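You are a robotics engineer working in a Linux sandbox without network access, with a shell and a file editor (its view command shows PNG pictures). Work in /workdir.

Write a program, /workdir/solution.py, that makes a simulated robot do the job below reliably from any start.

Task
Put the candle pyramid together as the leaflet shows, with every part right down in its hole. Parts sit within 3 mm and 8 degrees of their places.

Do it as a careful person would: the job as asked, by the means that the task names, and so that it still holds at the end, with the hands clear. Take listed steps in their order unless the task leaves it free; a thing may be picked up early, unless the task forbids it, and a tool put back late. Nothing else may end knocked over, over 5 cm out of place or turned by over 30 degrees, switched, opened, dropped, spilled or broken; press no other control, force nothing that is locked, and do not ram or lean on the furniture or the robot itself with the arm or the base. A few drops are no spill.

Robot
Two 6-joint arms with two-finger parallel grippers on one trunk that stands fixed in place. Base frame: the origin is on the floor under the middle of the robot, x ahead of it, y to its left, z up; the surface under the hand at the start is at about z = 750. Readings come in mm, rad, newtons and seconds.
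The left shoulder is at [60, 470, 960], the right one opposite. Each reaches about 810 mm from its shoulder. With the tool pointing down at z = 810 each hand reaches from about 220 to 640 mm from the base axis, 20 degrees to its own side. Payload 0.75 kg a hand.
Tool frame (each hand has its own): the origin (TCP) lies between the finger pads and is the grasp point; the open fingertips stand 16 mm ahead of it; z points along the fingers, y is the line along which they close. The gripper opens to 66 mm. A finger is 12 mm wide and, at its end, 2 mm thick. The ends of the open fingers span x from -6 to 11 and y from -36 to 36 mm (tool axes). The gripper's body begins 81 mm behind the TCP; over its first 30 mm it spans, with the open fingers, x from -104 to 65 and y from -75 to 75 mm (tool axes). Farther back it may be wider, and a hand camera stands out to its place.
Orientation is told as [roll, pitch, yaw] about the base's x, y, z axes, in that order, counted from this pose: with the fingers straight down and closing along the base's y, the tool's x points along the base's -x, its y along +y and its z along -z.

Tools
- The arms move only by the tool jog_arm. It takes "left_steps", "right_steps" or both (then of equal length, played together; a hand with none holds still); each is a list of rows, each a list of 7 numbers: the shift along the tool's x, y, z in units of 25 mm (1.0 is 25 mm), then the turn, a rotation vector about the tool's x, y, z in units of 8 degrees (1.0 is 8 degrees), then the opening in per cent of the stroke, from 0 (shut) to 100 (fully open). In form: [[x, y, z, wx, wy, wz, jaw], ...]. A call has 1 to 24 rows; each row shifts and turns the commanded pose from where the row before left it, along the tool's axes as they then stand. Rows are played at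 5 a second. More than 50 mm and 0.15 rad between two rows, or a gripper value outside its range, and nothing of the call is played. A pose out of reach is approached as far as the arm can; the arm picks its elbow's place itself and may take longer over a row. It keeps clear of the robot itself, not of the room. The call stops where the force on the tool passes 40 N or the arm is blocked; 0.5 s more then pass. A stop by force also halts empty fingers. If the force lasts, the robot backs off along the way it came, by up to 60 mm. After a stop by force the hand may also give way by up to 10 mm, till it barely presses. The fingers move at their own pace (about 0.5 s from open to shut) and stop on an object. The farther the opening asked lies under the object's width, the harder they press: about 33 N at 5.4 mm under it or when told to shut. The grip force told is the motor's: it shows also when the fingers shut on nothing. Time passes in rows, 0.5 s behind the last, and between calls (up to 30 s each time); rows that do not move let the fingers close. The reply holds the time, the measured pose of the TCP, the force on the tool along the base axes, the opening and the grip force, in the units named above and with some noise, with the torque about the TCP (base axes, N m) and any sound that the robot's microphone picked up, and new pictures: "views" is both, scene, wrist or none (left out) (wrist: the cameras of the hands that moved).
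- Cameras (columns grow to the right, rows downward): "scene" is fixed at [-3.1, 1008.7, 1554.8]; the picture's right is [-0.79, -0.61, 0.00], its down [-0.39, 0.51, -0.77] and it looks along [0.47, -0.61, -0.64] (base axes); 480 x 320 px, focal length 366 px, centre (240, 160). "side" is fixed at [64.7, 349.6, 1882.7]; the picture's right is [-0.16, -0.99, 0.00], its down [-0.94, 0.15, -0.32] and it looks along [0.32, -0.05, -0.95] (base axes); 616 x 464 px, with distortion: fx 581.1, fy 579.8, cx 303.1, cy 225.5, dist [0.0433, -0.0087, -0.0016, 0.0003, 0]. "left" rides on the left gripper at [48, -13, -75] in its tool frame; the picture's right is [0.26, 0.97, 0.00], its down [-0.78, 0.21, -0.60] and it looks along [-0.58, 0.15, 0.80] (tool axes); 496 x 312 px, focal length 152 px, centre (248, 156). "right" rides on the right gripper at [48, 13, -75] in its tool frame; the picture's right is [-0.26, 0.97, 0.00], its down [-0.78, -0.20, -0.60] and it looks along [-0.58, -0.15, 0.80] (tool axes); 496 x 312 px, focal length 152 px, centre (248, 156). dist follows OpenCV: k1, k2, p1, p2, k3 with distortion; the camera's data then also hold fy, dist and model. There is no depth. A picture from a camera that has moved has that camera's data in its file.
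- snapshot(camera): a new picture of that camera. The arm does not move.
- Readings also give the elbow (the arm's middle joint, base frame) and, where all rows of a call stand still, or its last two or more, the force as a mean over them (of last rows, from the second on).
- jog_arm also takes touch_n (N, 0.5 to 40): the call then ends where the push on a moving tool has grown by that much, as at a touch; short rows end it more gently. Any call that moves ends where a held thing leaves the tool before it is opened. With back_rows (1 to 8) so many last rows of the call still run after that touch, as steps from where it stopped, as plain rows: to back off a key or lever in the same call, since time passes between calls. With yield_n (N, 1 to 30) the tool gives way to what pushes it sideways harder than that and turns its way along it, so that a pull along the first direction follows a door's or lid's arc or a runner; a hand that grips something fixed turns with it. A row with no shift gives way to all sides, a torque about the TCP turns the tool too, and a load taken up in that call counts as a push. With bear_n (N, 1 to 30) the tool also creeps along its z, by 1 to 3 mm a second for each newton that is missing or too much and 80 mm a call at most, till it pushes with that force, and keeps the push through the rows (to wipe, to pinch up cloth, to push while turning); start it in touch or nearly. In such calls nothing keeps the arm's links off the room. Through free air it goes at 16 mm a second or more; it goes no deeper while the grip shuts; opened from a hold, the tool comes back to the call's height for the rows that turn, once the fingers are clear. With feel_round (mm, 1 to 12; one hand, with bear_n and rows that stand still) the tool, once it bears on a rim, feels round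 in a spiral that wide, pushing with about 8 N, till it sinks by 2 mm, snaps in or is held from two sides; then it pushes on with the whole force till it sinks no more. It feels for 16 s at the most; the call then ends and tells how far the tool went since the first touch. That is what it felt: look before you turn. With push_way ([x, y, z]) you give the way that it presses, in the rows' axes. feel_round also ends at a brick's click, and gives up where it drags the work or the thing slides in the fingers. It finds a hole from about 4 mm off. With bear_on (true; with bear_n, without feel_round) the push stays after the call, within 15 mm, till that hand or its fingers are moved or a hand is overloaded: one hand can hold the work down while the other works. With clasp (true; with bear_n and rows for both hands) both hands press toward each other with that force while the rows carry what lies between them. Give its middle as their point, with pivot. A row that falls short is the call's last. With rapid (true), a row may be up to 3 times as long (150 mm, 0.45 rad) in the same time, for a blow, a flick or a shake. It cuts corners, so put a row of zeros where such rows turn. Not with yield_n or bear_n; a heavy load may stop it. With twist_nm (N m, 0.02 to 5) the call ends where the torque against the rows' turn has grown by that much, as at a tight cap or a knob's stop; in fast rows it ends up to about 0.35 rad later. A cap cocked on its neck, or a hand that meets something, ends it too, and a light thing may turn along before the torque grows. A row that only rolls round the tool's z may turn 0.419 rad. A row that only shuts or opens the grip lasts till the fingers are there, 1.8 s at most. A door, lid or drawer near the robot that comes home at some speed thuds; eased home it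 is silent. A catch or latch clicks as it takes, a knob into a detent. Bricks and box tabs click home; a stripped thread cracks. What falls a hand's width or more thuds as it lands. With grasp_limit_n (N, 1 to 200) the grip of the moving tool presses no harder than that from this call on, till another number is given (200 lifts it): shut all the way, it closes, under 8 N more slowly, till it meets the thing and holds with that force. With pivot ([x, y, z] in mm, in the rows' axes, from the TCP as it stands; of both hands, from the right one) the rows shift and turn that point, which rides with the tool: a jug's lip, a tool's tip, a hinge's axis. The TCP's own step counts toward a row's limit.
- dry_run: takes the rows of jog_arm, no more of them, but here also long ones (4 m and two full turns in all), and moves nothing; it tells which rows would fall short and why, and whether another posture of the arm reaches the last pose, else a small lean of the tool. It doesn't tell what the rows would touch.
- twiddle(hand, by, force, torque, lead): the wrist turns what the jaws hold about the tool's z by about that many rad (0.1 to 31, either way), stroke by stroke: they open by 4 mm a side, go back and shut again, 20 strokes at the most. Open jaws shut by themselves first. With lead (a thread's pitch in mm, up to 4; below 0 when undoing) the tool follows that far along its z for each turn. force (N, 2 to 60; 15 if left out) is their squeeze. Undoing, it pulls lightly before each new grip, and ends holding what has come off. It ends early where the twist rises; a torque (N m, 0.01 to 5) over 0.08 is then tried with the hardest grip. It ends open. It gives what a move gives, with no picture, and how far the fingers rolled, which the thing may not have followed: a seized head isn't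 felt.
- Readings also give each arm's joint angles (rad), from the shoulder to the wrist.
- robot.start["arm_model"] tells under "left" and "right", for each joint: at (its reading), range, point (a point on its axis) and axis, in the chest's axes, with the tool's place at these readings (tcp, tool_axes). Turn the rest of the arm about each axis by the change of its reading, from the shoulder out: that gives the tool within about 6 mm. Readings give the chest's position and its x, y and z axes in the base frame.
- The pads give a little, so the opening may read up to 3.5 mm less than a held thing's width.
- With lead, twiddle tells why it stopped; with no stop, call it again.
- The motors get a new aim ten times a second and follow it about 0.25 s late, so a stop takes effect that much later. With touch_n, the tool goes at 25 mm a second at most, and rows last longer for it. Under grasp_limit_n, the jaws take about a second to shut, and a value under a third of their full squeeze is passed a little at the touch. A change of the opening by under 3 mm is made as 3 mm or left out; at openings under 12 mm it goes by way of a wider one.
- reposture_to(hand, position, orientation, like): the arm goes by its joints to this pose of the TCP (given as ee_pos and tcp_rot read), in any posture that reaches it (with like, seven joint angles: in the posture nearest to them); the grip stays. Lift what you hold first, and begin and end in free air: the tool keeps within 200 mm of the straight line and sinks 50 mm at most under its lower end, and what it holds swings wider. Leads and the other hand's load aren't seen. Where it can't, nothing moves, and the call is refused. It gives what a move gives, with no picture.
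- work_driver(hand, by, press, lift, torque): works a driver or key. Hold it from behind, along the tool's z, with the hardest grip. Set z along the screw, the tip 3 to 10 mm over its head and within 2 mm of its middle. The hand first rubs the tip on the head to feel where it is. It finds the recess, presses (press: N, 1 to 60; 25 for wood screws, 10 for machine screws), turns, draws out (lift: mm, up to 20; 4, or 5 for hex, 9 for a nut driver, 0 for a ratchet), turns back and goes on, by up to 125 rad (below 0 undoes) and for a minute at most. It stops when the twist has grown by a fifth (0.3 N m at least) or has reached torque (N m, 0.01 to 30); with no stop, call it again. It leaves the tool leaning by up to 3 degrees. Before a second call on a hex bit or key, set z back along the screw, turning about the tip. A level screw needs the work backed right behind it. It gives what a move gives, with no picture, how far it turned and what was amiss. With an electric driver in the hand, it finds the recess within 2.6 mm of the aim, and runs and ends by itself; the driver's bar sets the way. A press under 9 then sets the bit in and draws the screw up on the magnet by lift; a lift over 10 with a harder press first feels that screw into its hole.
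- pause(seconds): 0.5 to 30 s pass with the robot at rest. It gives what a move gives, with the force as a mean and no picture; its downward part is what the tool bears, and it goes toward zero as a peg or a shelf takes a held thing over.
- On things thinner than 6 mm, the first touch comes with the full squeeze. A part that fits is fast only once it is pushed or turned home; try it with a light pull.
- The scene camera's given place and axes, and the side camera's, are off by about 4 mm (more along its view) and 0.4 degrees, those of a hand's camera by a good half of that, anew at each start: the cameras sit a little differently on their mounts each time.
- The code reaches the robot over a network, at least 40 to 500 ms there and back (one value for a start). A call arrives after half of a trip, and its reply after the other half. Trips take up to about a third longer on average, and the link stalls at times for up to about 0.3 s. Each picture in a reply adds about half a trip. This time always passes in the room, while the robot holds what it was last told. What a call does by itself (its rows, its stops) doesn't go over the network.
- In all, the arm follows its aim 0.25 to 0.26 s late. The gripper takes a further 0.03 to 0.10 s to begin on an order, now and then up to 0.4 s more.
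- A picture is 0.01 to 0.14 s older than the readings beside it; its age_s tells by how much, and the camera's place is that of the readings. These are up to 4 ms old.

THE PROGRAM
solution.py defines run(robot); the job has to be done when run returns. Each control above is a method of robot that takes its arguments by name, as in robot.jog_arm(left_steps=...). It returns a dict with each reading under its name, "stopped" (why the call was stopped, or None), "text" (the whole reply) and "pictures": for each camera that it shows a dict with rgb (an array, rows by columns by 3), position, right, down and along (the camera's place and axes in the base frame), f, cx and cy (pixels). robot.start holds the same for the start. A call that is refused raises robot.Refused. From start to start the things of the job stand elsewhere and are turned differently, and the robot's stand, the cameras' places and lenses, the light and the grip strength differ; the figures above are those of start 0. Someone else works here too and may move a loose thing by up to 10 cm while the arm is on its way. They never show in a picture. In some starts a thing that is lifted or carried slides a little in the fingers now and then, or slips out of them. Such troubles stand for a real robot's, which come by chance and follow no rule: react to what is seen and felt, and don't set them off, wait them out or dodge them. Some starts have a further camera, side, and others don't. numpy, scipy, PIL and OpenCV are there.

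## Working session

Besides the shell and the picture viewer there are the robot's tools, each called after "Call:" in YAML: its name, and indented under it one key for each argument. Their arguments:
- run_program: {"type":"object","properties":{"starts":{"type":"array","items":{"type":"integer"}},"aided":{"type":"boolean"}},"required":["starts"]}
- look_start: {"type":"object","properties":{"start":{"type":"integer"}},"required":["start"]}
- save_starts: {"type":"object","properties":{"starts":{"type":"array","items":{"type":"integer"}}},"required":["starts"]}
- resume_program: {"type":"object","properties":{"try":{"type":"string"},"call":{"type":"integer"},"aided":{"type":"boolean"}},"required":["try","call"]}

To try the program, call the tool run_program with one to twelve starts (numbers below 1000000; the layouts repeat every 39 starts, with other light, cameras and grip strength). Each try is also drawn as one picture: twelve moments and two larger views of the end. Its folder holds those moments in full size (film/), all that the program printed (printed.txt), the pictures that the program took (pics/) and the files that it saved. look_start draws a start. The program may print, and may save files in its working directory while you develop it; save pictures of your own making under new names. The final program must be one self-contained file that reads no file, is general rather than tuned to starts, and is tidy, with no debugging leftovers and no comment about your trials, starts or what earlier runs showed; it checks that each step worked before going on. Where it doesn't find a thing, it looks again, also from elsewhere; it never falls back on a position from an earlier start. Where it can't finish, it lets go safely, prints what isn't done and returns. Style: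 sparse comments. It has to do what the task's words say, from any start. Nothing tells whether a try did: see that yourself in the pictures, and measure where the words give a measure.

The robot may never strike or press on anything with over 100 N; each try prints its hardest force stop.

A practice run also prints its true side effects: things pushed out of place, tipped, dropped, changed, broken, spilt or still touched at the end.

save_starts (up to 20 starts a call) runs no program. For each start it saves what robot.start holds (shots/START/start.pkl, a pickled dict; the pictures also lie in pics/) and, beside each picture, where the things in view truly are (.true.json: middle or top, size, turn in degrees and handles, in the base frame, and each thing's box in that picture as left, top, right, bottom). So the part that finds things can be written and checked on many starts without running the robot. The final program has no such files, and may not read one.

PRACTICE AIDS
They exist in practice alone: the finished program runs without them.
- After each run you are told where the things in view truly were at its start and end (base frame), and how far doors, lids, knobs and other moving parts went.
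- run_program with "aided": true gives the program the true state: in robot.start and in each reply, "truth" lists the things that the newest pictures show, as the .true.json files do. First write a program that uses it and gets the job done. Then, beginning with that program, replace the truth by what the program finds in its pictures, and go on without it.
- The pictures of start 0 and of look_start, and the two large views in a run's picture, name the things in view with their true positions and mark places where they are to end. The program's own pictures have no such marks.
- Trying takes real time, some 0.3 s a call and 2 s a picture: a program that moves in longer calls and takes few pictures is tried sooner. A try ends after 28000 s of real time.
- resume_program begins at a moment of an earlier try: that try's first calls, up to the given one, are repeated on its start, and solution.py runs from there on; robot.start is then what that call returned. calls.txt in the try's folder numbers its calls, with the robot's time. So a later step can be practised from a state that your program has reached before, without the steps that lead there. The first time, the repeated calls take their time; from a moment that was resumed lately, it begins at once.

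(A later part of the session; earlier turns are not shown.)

View /workdir/v/side6.png

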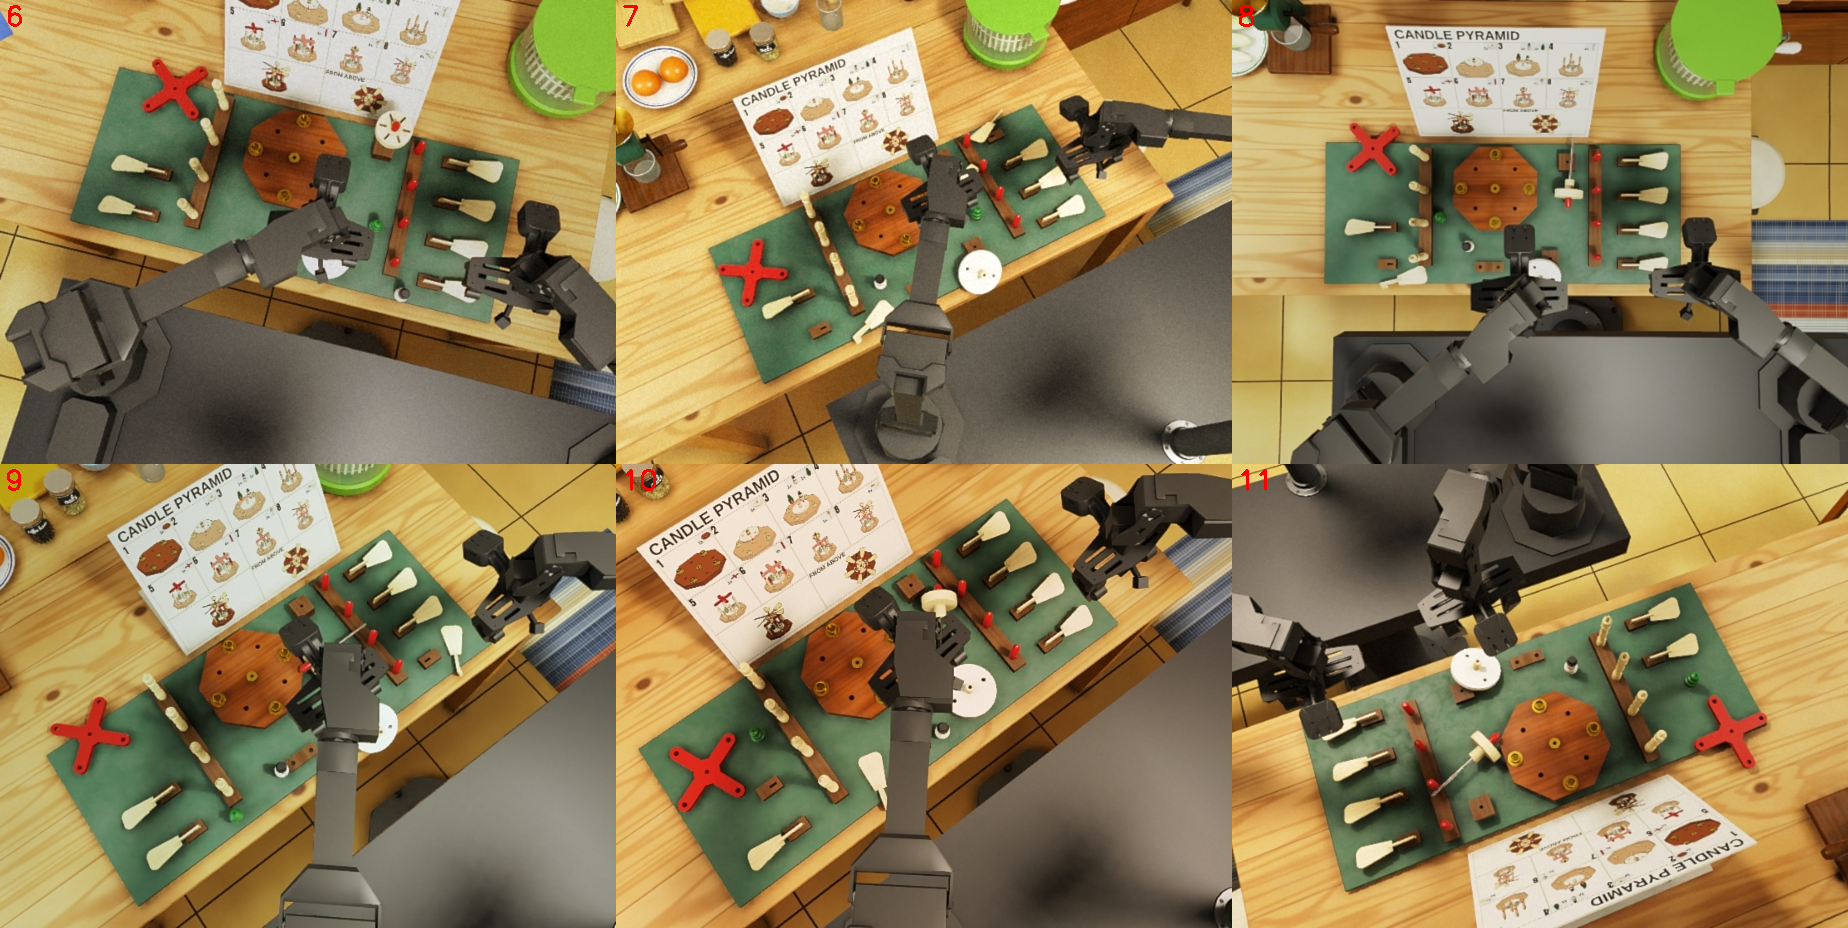

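View /workdir/v/side12.png

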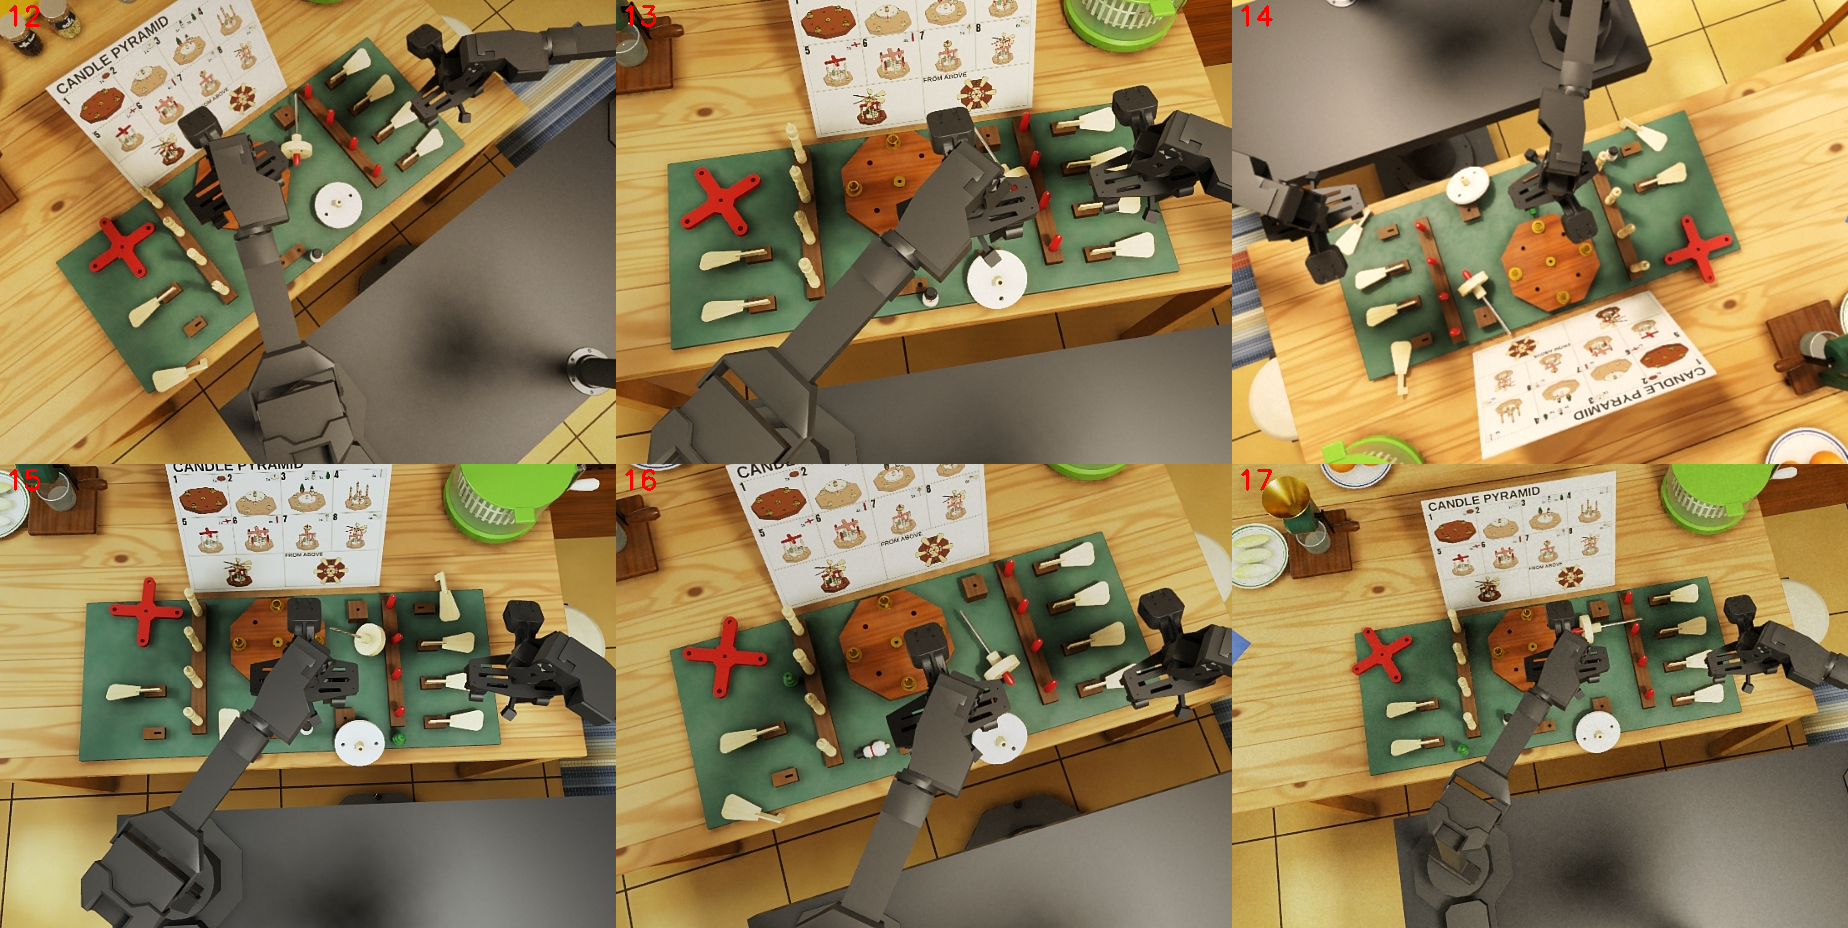

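```bash
cd /workdir; pip list 2>/dev/null | head -40; which gcc g++ cc; cat > explib.py <<'EOF'
import pickle, time, os
import numpy as np
from scipy.spatial.transform import Rotation as Rot
R0 = np.diag([-1., 1, -1])
LOG = []
def rpy2R(r): return Rot.from_euler('xyz', r).as_matrix() @ R0
def R2rpy(R): return Rot.from_matrix(R @ R0).as_euler('xyz')
def tool(yaw, tilt, roll=0):
    return Rot.from_euler('ZYX', [yaw, -tilt, roll], degrees=True).as_matrix() @ R0
class B:
    def __init__(s, robot):
        s.r = robot; s.last = robot.start
        s.cmd = {h: [np.array(robot.start[h+'_ee_pos']), rpy2R(robot.start[h+'_tcp_rot'])] for h in ('left','right')}
        s.jaw = {'left':100,'right':100}
        LOG.append(('start', {}, robot.start))
    def call(s, name, **k):
        o = getattr(s.r, name)(**k)
        LOG.append((name, dict(k, cmd={h:[c[0].copy(), c[1].copy()] for h,c in s.cmd.items()}), o))
        if 'left_ee_pos' in o: s.last = o
        if o.get('stopped'): print('stopped', o['stopped'])
        return o
    def pose(s, h): return np.array(s.last[h+'_ee_pos']), rpy2R(s.last[h+'_tcp_rot'])
    def go(s, h, p, R, jaw=None, step=35., **k):
        if jaw is not None: s.jaw[h] = jaw
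        p0, Ra = s.cmd[h]; p = np.array(p, float)
        rv = Rot.from_matrix(Ra.T @ R).as_rotvec()
        n = int(max(1, np.ceil(np.linalg.norm(p-p0)/step), np.ceil(np.linalg.norm(rv)/0.13)))
        rows = []
        for i in range(n):
            Ri = Ra @ Rot.from_rotvec(rv*i/n).as_matrix()
            rows.append([*(Ri.T @ (p-p0)/n/25), *(rv/n/np.radians(8)), s.jaw[h]])
        rows += [[0,0,0,0,0,0,s.jaw[h]]]*2
        s.cmd[h] = [p, R]
        while rows:
            kk = dict(k)
            if len(rows) > 24: kk.pop('views', None)
            o = s.call('jog_arm', **{h+'_steps': [[float(x) for x in r] for r in rows[:24]]}, **kk); rows = rows[24:]
        return o
    def save(s): pickle.dump(LOG, open('log.pkl','wb'))
EOF
cat explib.py > solution.py; cat >> solution.py <<'EOF'
def run(robot):
    b = B(robot)
    print(os.getcwd(), os.listdir('.'))
    print(robot.dry_run(left_steps=[[0,0,1,0,0,0,100]]))
    print(robot.dry_run(left_steps=[[-20,0,1,0,0,0,100]]))
    try:
        views = [((400,400,1000),0,0),((450,290,960),-20,0),((500,290,900),-20,0),((500,290,830),-20,10),((480,320,830),-20,30),
                 ((400,330,900),0,0),((365,300,850),0,0),((365,370,860),0,0),((350,220,900),-40,0),((345,165,850),-40,0),((345,165,850),-40,25),
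                 ((400,120,920),-45,10),((430,70,880),-45,20),((500,200,1020),-35,20),((570,130,1000),-35,35),((500,180,930),-35,45),
                 ((400,300,1020),0,0),((440,460,980),0,0),((440,460,980),20,25),((500,600,980),0,0),((540,610,840),10,0),((430,600,850),10,0),((340,600,830),10,0),((340,600,830),70,0),((340,600,1000),0,0)]
        for p,yaw,tilt in views:
            o = b.go('left', p, tool(yaw,tilt), views='wrist')
            q,R = b.pose('left')
            print(p,yaw,tilt,'err',np.round(q-p,1),np.round(np.degrees(Rot.from_matrix(R@tool(yaw,tilt).T).as_rotvec()),2),o['left_force'],o['left_joint angles'],o['time'])
        print(o['text'])
    finally:
        b.save()
EOF
```

```text
which: no gcc in (/usr/local/sbin:/usr/local/bin:/usr/sbin:/usr/bin:/sbin:/bin)
which: no g++ in (/usr/local/sbin:/usr/local/bin:/usr/sbin:/usr/bin:/sbin:/bin)
which: no cc in (/usr/local/sbin:/usr/local/bin:/usr/sbin:/usr/bin:/sbin:/bin)
```

Call:
run_program:
  starts: [22]
  aided: true

```text
start 22: the program ran to its end; ended at 63 s after 27 calls; force stops 0; side effects: none; picture: runs/003_start22/film.png
truly, at the start (base frame, mm): snow disc middle [355.0, 155.0, 787.0], turned -90.0 degrees; wooden fir middle [380.0, 382.0, 794.0], turned -167.0 degrees; wooden snowman middle [370.0, 302.0, 793.0], turned 32.0 degrees; turned post middle [360.0, 460.0, 838.0], turned -90.0 degrees; pyramid candle middle [360.0, 45.0, 797.0], turned -90.0 degrees; turned post middle [440.0, 460.0, 838.0], turned -90.0 degrees; pyramid candle middle [440.0, 45.0, 797.0], turned -90.0 degrees; turned post middle [520.0, 460.0, 838.0], turned -90.0 degrees; pyramid candle middle [520.0, 45.0, 797.0], turned -90.0 degrees; turned post middle [600.0, 460.0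, 838.0], turned -90.0 degrees; pyramid candle middle [600.0, 45.0, 797.0], turned -90.0 degrees; cross frame middle [553.0, 608.0, 767.0], turned 81.0 degrees; hub shaft middle [589.0, 113.0, 848.0], turned -90.0 degrees; wooden vane middle [340.0, 594.0, 777.0], turned 90.0 degrees; wooden vane middle [430.0, 594.0, 777.0], turned 90.0 degrees; wooden vane middle [340.0, -75.0, 777.0], turned -90.0 degrees
truly, at the end (base frame, mm): snow disc middle [355.0, 155.0, 787.0], turned -90.0 degrees; wooden fir middle [380.0, 382.0, 794.0], turned -167.0 degrees; wooden snowman middle [370.0, 302.0, 793.0], turned 32.0 degrees; turned post middle [360.0, 460.0, 838.0], turned -90.0 degrees; pyramid candle middle [360.0, 45.0, 797.0], turned -90.0 degrees; turned post middle [440.0, 460.0, 838.0], turned -90.0 degrees; pyramid candle middle [440.0, 45.0, 797.0], turned -90.0 degrees; turned post middle [520.0, 460.0, 838.0], turned -90.0 degrees; pyramid candle middle [520.0, 45.0, 797.0], turned -90.0 degrees; turned post middle [600.0, 460.0, 838.0], turned -90.0 degrees; pyramid candle middle [600.0, 45.0, 797.0], turned -90.0 degrees; cross frame middle [553.0, 608.0, 767.0], turned 81.0 degrees; hub shaft middle [589.0, 113.0, 848.0], turned -90.0 degrees; wooden vane middle [340.0, 594.0, 777.0], turned 90.0 degrees; wooden vane middle [430.0, 594.0, 777.0], turned 90.0 degrees; wooden vane middle [340.0, -75.0, 777.0], turned -90.0 degrees
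.5, -0.9] [0.824, 0.524, 0.0, 1.464, -0.023, 0.813, 0.052] 30.1
(500, 200, 1020) -35 20 err [ -1.6  -0.4 -13.7] [0.9  1.48 0.24] [0.3, -0.1, -1.3] [0.545, 0.332, 0.0, 1.333, 0.023, 1.159, -0.066] 32.9
(570, 130, 1000) -35 35 err [-0.3  1.5 -1.2] [0.31 0.61 0.1 ] [-2.4, 1.8, -0.1] [0.581, 0.518, 0.0, 1.141, 0.021, 0.883, -0.035] 35.0
(500, 180, 930) -35 45 err [-2.  -2.5 -7.8] [0.5  1.08 0.02] [1.9, -2.0, -1.0] [0.579, 0.276, 0.0, 1.883, 0.119, 0.222, -0.138] 37.4
(400, 300, 1020) 0 0 err [-3.  -1.1 -6.5] [ 0.23  1.09 -0.23] [-0.1, -0.5, -0.9] [0.466, 0.084, 0.0, 1.625, 0.007, 1.452, 0.461] 40.5
(440, 460, 980) 0 0 err [ 0.  -3.1  0.7] [-0.92 -0.29  0.28] [-0.3, 0.1, 0.6] [0.026, 0.096, 0.0, 1.719, 0.016, 1.321, 0.026] 43.1
(440, 460, 980) 20 25 err [-0.6  0.  -4.4] [-0.89  0.61  0.28] [3.3, 0.3, -0.1] [0.119, -0.117, 0.0, 2.053, -0.239, 0.838, 0.602] 45.7
(500, 600, 980) 0 0 err [-4.2 -1.7 -4.4] [-1.09  0.11  0.52] [-2.0, -0.5, -0.7] [-0.295, 0.353, 0.0, 1.372, 0.017, 1.426, -0.29] 48.2
(540, 610, 840) 10 0 err [-5.  -2.8 -1.6] [-1.15  0.26  0.09] [-2.5, -0.7, 0.3] [-0.288, 0.634, 0.0, 1.379, 0.019, 1.141, -0.12] 50.8
(430, 600, 850) 10 0 err [-1.  -6.5 -6.8] [-1.32  0.58  0.09] [2.9, 1.2, -0.7] [-0.332, 0.33, 0.0, 1.89, 0.023, 0.939, -0.171] 53.1
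(340, 600, 830) 10 0 err [ 0.  -7.2 -3.4] [-1.39  0.28  0.09] [2.1, 0.1, -0.7] [-0.426, 0.155, 0.0, 2.243, 0.028, 0.757, -0.272] 55.3
(340, 600, 830) 70 0 err [-1.1 -6.4 -3.5] [-1.3   0.29 -0.5 ] [0.7, 0.4, -0.8] [-0.429, 0.155, 0.0, 2.244, 0.028, 0.757, 0.763] 58.7
(340, 600, 1000) 0 0 err [-1.6 -3.9 -8.3] [-1.72  0.91  0.19] [-0.1, -0.1, -1.0] [-0.438, -0.129, 0.0, 1.95, 0.019, 1.349, -0.44] 62.2
time: 62.2
left_ee_pos: [338.4, 596.1, 991.7]
left_tcp_rot: [-0.03, 0.016, 0.003]
left_force: [-0.1, -0.1, -1.0]
left_mean force: [-0.04, 0.09, -1.04]
left_moment: [-0.02, -0.06, 0.06]
left_gripper_width: 65.9
left_finger_force: 0.0
left_joint angles: [-0.438, -0.129, 0.0, 1.95, 0.019, 1.349, -0.44]
left_elbow: [78.0, 479.0, 1265.1]
right_ee_pos: [277.4, -79.3, 1049.5]
right_tcp_rot: [-0.016, 0.014, 0.005]
right_force: [0.3, -0.1, -0.1]
right_mean force: [0.19, -0.24, -0.22]
right_moment: [0.0, 0.01, -0.01]
right_gripper_width: 65.9
right_finger_force: 0.0
right_joint angles: [1.061, 0.325, 0.0, 1.168, 0.005, 1.67, 1.056]
right_elbow: [134.0, -337.0, 1225.2]
left joints allow a turn about the tool's z of: [2.618, -3.491]
chest position: [-0.1, 0.0, 960.0]
chest axes: [[1.0, 0.0, 0.0], [0.0, 1.0, 0.0], [0.0, 0.0, 1.0]]
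```

```bash
cd /workdir; ls runs/003_start22 runs/003_start22/pics | head -40; head -c 3500 runs/003_start22/printed.txt; cat runs/003_start22/calls.txt | head -8; python3 - <<'EOF'
import importlib,pkgutil
print([m.name for m in pkgutil.iter_modules() if 'site-packages' in str(m.module_finder)])
EOF
```

```text
runs/003_start22:
calls.txt
film
film.png
log.pkl
pics
printed.txt
solution.py

runs/003_start22/pics:
000_left.json
000_left.png
000_right.json
000_right.png
000_scene.json
000_scene.png
000_side.json
000_side.png
003_left.json
003_left.png
004_left.json
004_left.png
006_left.json
006_left.png
007_left.json
007_left.png
008_left.json
008_left.png
010_left.json
010_left.png
011_left.json
011_left.png
012_left.json
012_left.png
014_left.json
014_left.png
015_left.json
015_left.png
016_left.json
016_left.png
/workdir/runs/003_start22 ['.link', 'solution.py', 'printed.txt', 'pics']
{'stopped': None, 'text': 'every row is in reach', 'every row is in reach': '', 'truth': [{'name': 'snow disc', 'centre': [355.0, 155.0, 787.0], 'size': [102.0, 102.0, 49.0], 'yaw': -90.0, 'tilt': 0, 'foot_top_z': [763.0, 812.0]}, {'name': 'wooden fir', 'centre': [380.0, 382.0, 794.0], 'size': [27.0, 26.0, 65.0], 'yaw': -167.0, 'tilt': 0, 'foot_top_z': [762.0, 827.0]}, {'name': 'wooden snowman', 'centre': [370.0, 302.0, 793.0], 'size': [27.0, 26.0, 63.0], 'yaw': 32.0, 'tilt': 0, 'foot_top_z': [762.0, 825.0]}, {'name': 'turned post', 'centre': [360.0, 460.0, 838.0], 'size': [17.0, 16.0, 143.0], 'yaw': -90.0, 'tilt': 0, 'foot_top_z': [767.0, 910.0]}, {'name': 'pyramid candle', 'centre': [360.0, 45.0, 797.0], 'size': [14.0, 14.0, 71.0], 'yaw': -90.0, 'tilt': 0, 'foot_top_z': [762.0, 833.0]}, {'name': 'turned post', 'centre': [440.0, 460.0, 838.0], 'size': [17.0, 16.0, 143.0], 'yaw': -90.0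, 'tilt': 0, 'foot_top_z': [767.0, 910.0]}, {'name': 'pyramid candle', 'centre': [440.0, 45.0, 797.0], 'size': [14.0, 14.0, 71.0], 'yaw': -90.0, 'tilt': 0, 'foot_top_z': [762.0, 833.0]}, {'name': 'turned post', 'centre': [520.0, 460.0, 838.0], 'size': [17.0, 16.0, 143.0], 'yaw': -90.0, 'tilt': 0, 'foot_top_z': [767.0, 910.0]}, {'name': 'pyramid candle', 'centre': [520.0, 45.0, 797.0], 'size': [14.0, 14.0, 71.0], 'yaw': -90.0, 'tilt': 0, 'foot_top_z': [762.0, 833.0]}, {'name': 'turned post', 'centre': [600.0, 460.0, 838.0], 'size': [17.0, 16.0, 143.0], 'yaw': -90.0, 'tilt': 0, 'foot_top_z': [767.0, 910.0]}, {'name': 'pyramid candle', 'centre': [600.0, 45.0, 797.0], 'size': [14.0, 14.0, 71.0], 'yaw': -90.0, 'tilt': 0, 'foot_top_z': [762.0, 833.0]}, {'name': 'cross frame', 'centre': [553.0, 608.0, 767.0], 'size': [118.0, 118.0, 11.0], 'yaw': 81.0, 'tilt': 0, 'foot_top_z': [762.0, 773.0]}, {'name': 'hub shaft', 'centre': [589.0, 113.0, 848.0], 'size': [68.0, 67.0, 173.0], 'yaw': -90.0, 'tilt': 1, 'foot_top_z': [761.0, 936.0]}, {'name': 'wooden vane', 'centre': [340.0, 594.0, 777.0], 'size': [112.0, 40.0, 33.0], 'yaw': 90.0, 'tilt': 4, 'foot_top_z': [757.0, 797.0]}, {'name': 'wooden vane', 'centre': [430.0, 594.0, 777.0], 'size': [112.0, 40.0, 33.0], 'yaw': 90.0, 'tilt': 4, 'foot_top_z': [757.0, 797.0]}, {'name': 'wooden vane', 'centre': [340.0, -75.0, 777.0], 'size': [112.0, 40.0, 33.0], 'yaw': -90.0, 'tilt': 4, 'foot_top_z': [757.0, 797.0]}], 'pictures': {}}
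{'stopped': None, 'text': 'left hand would fall short: row 1 (row 1: the arm is stretched; short by 340.0 mm and 0.0 rad; no clear posture reaches the last pose from here)', 'left hand would fall short': 'row 1 (row 1: the arm is stretched; short by 340.0 mm and 0.0 rad; no clear posture reaches the last pose from here)', 'truth': [{'name': 'snow disc', 'centre': [355.0, 155.0, 787.0], 'size': [102.0, 102.0, 49.0], 'yaw': -90.0, 'tilt': 0, 'foot_top_z': [763.0, 812.0]}, {'name': 'wooden fir', 'centre': [380.0, 382.0, 794.0], 'size': [27.0, 26.0, 65.0], 'yaw': -167.0, 'tilt': 0, 'foot_top_z': [762.0, 827.0]}, {'name': 'wooden snowman', 'centre': [370.0, 302.0, 793.0], 'size': [27.0, 26.0, 63.0], 'yaw': 32.0, 'tilt': 0, 'foot_top_z': [762.0, 825.0]}, {'name': 'turned post', 'centre': [360.0, 460.0, 838.0], 'size': [17.0, 16.0, 143.0], 'yaw': -90.0, 'tilt': 0, 'foot_top_z': [767.0, 910.0]}, {'name': 'pyramid candle', 'centre': [360.0, 45.0, 797.0], 'size': [14.0, 14.0, 71.0], 'yaw': -90.0, 'tilt': 0, 'foot_top_z': [762.0, 833.0]}, {'na1 0.2 s dry_run
2 0.7 s dry_run
3 3.2 s jog_arm
4 5.6 s jog_arm
5 7.7 s jog_arm
6 9.7 s jog_arm
7 11.9 s jog_arm
8 14.4 s jog_arm
['OpenGL', 'PIL', 'absl', 'etils', 'fsspec', 'glfw', 'importlib_resources', 'mujoco', 'numpy', 'scipy', 'typing_extensions', 'zipp']
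```

View /workdir/runs/003_start22/film.png

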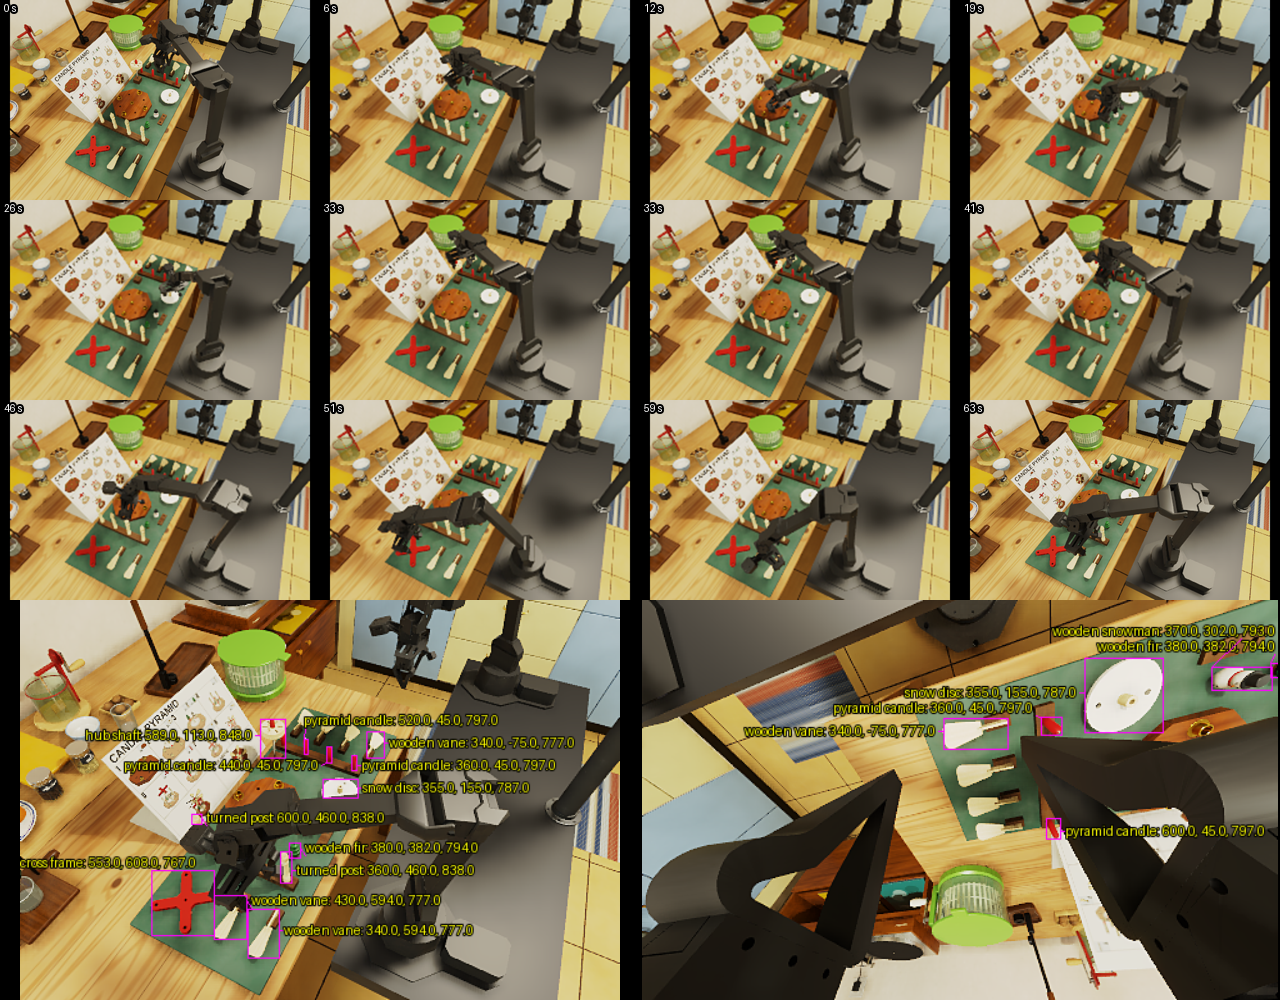

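```bash
cd /workdir; cut -c1-200 runs/003_start22/printed.txt | sed -n 4,20p; cat > mont.py <<'EOF'
import sys, pickle, cv2, numpy as np
def pics(run):
    L=pickle.load(open(f'{run}/log.pkl','rb')); out=[]
    for i,(n,k,o) in enumerate(L):
        for c,p in o.get('pictures',{}).items():
            out.append((i,c,p,o))
    return out
def montage(ims, cols, scale=1, labels=None, path='v/m.png'):
    ims=[cv2.resize(i,None,fx=scale,fy=scale,interpolation=cv2.INTER_CUBIC) if scale!=1 else i.copy() for i in ims]
    h=max(i.shape[0] for i in ims); w=max(i.shape[1] for i in ims)
    rows=(len(ims)+cols-1)//cols
    M=np.zeros((rows*h,cols*w,3),np.uint8)
    for k,i in enumerate(ims):
        if labels: cv2.putText(i,str(labels[k]),(3,16),0,0.55,(0,255,255),2)
        M[k//cols*h:k//cols*h+i.shape[0],k%cols*w:k%cols*w+i.shape[1]]=i
    cv2.imwrite(path,M[:,:,::-1])
if __name__=='__main__':
    P=[p for p in pics(sys.argv[1]) if p[1] in ('left','right') and p[0]>0]
    sel=[int(x) for x in sys.argv[4:]]
    if sel: P=[p for p in P if p[0] in sel]
    montage([p[2]['rgb'] for p in P],int(sys.argv[2]),float(sys.argv[3]),[p[0] for p in P])
EOF
python3 mont.py runs/003_start22 2 2 4 5 6 7 9 10; cp v/m.png v/m1.png;  python3 mont.py runs/003_start22 2 2 12 13 15 17 23 25
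```

```text
(400, 400, 1000) 0 0 err [ 0.7 -0.6 -0.9] [-0.4   0.29  0.  ] [1.5, -0.3, -0.8] [0.199, -0.014, 0.0, 1.792, 0.009, 1.368, 0.197] 3.2
(450, 290, 960) -20 0 err [-1.9  1.2  0.4] [-0.45  0.28  0.63] [-2.4, 0.8, -0.9] [0.428, 0.267, 0.0, 1.552, 0.009, 1.325, 0.086] 5.6
(500, 290, 900) -20 0 err [-5.1 -1.9 -0.1] [-0.43  0.34  0.12] [-2.7, 1.2, -0.1] [0.393, 0.471, 0.0, 1.442, 0.009, 1.232, 0.042] 7.7
(500, 290, 830) -20 10 err [ 1.8 -2.7  4.6] [-0.52 -0.27 -0.12] [-0.5, 0.3, 1.3] [0.393, 0.485, 0.0, 1.674, -0.002, 0.801, 0.042] 9.7
(480, 320, 830) -20 30 err [-0.7 -4.3 -5.2] [-0.41  0.92 -0.22] [1.4, -1.3, -1.4] [0.346, 0.325, 0.0, 2.1, 0.068, 0.206, -0.068] 11.9
(400, 330, 900) 0 0 err [-2.3  1.2 -6. ] [-0.11  1.09 -0.11] [0.5, -0.5, -0.8] [0.386, 0.171, 0.0, 1.93, 0.009, 1.058, 0.379] 14.4
(365, 300, 850) 0 0 err [ 3.1 -2.2  5. ] [-0.8  -0.63 -0.12] [0.7, -0.4, 0.0] [0.506, 0.194, 0.0, 2.054, 0.01, 0.878, 0.497] 16.4
(365, 370, 860) 0 0 err [-0.9 -4.7 -1.9] [-0.4   0.29  0.12] [1.4, -1.4, -0.2] [0.326, 0.113, 0.0, 2.157, 0.01, 0.874, 0.319] 18.6
(350, 220, 900) -40 0 err [-1.2  1.9  0.1] [-0.2  -0.06  0.29] [-1.9, 1.2, 0.1] [0.709, 0.194, 0.0, 1.874, 0.002, 1.07, 0.014] 21.3
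(345, 165, 850) -40 0 err [1.  3.5 0.6] [-0.07 -0.09 -0.11] [-0.7, 1.9, -0.1] [0.812, 0.377, 0.0, 1.782, 0.0, 0.981, 0.11] 23.5
(345, 165, 850) -40 25 err [ 2.5  1.1 -3.5] [0.44 0.03 0.32] [1.7, -1.7, -1.7] [0.846, 0.22, 0.0, 2.136, -0.192, 0.368, 0.316] 25.8
(400, 120, 920) -45 10 err [-3.7  0.1  0.9] [ 0.1  -0.22 -0.05] [-2.1, 1.8, -0.8] [0.808, 0.382, 0.0, 1.524, -0.009, 1.061, 0.024] 28.0
(430, 70, 880) -45 20 err [0.9 4.  0.3] [0.36 0.21 0.12] [-2.1, 2.5, -0.9] [0.824, 0.524, 0.0, 1.464, -0.023, 0.813, 0.052] 30.1
(500, 200, 1020) -35 20 err [ -1.6  -0.4 -13.7] [0.9  1.48 0.24] [0.3, -0.1, -1.3] [0.545, 0.332, 0.0, 1.333, 0.023, 1.159, -0.066] 32.9
(570, 130, 1000) -35 35 err [-0.3  1.5 -1.2] [0.31 0.61 0.1 ] [-2.4, 1.8, -0.1] [0.581, 0.518, 0.0, 1.141, 0.021, 0.883, -0.035] 35.0
(500, 180, 930) -35 45 err [-2.  -2.5 -7.8] [0.5  1.08 0.02] [1.9, -2.0, -1.0] [0.579, 0.276, 0.0, 1.883, 0.119, 0.222, -0.138] 37.4
(400, 300, 1020) 0 0 err [-3.  -1.1 -6.5] [ 0.23  1.09 -0.23] [-0.1, -0.5, -0.9] [0.466, 0.084, 0.0, 1.625, 0.007, 1.452, 0.461] 40.5
```

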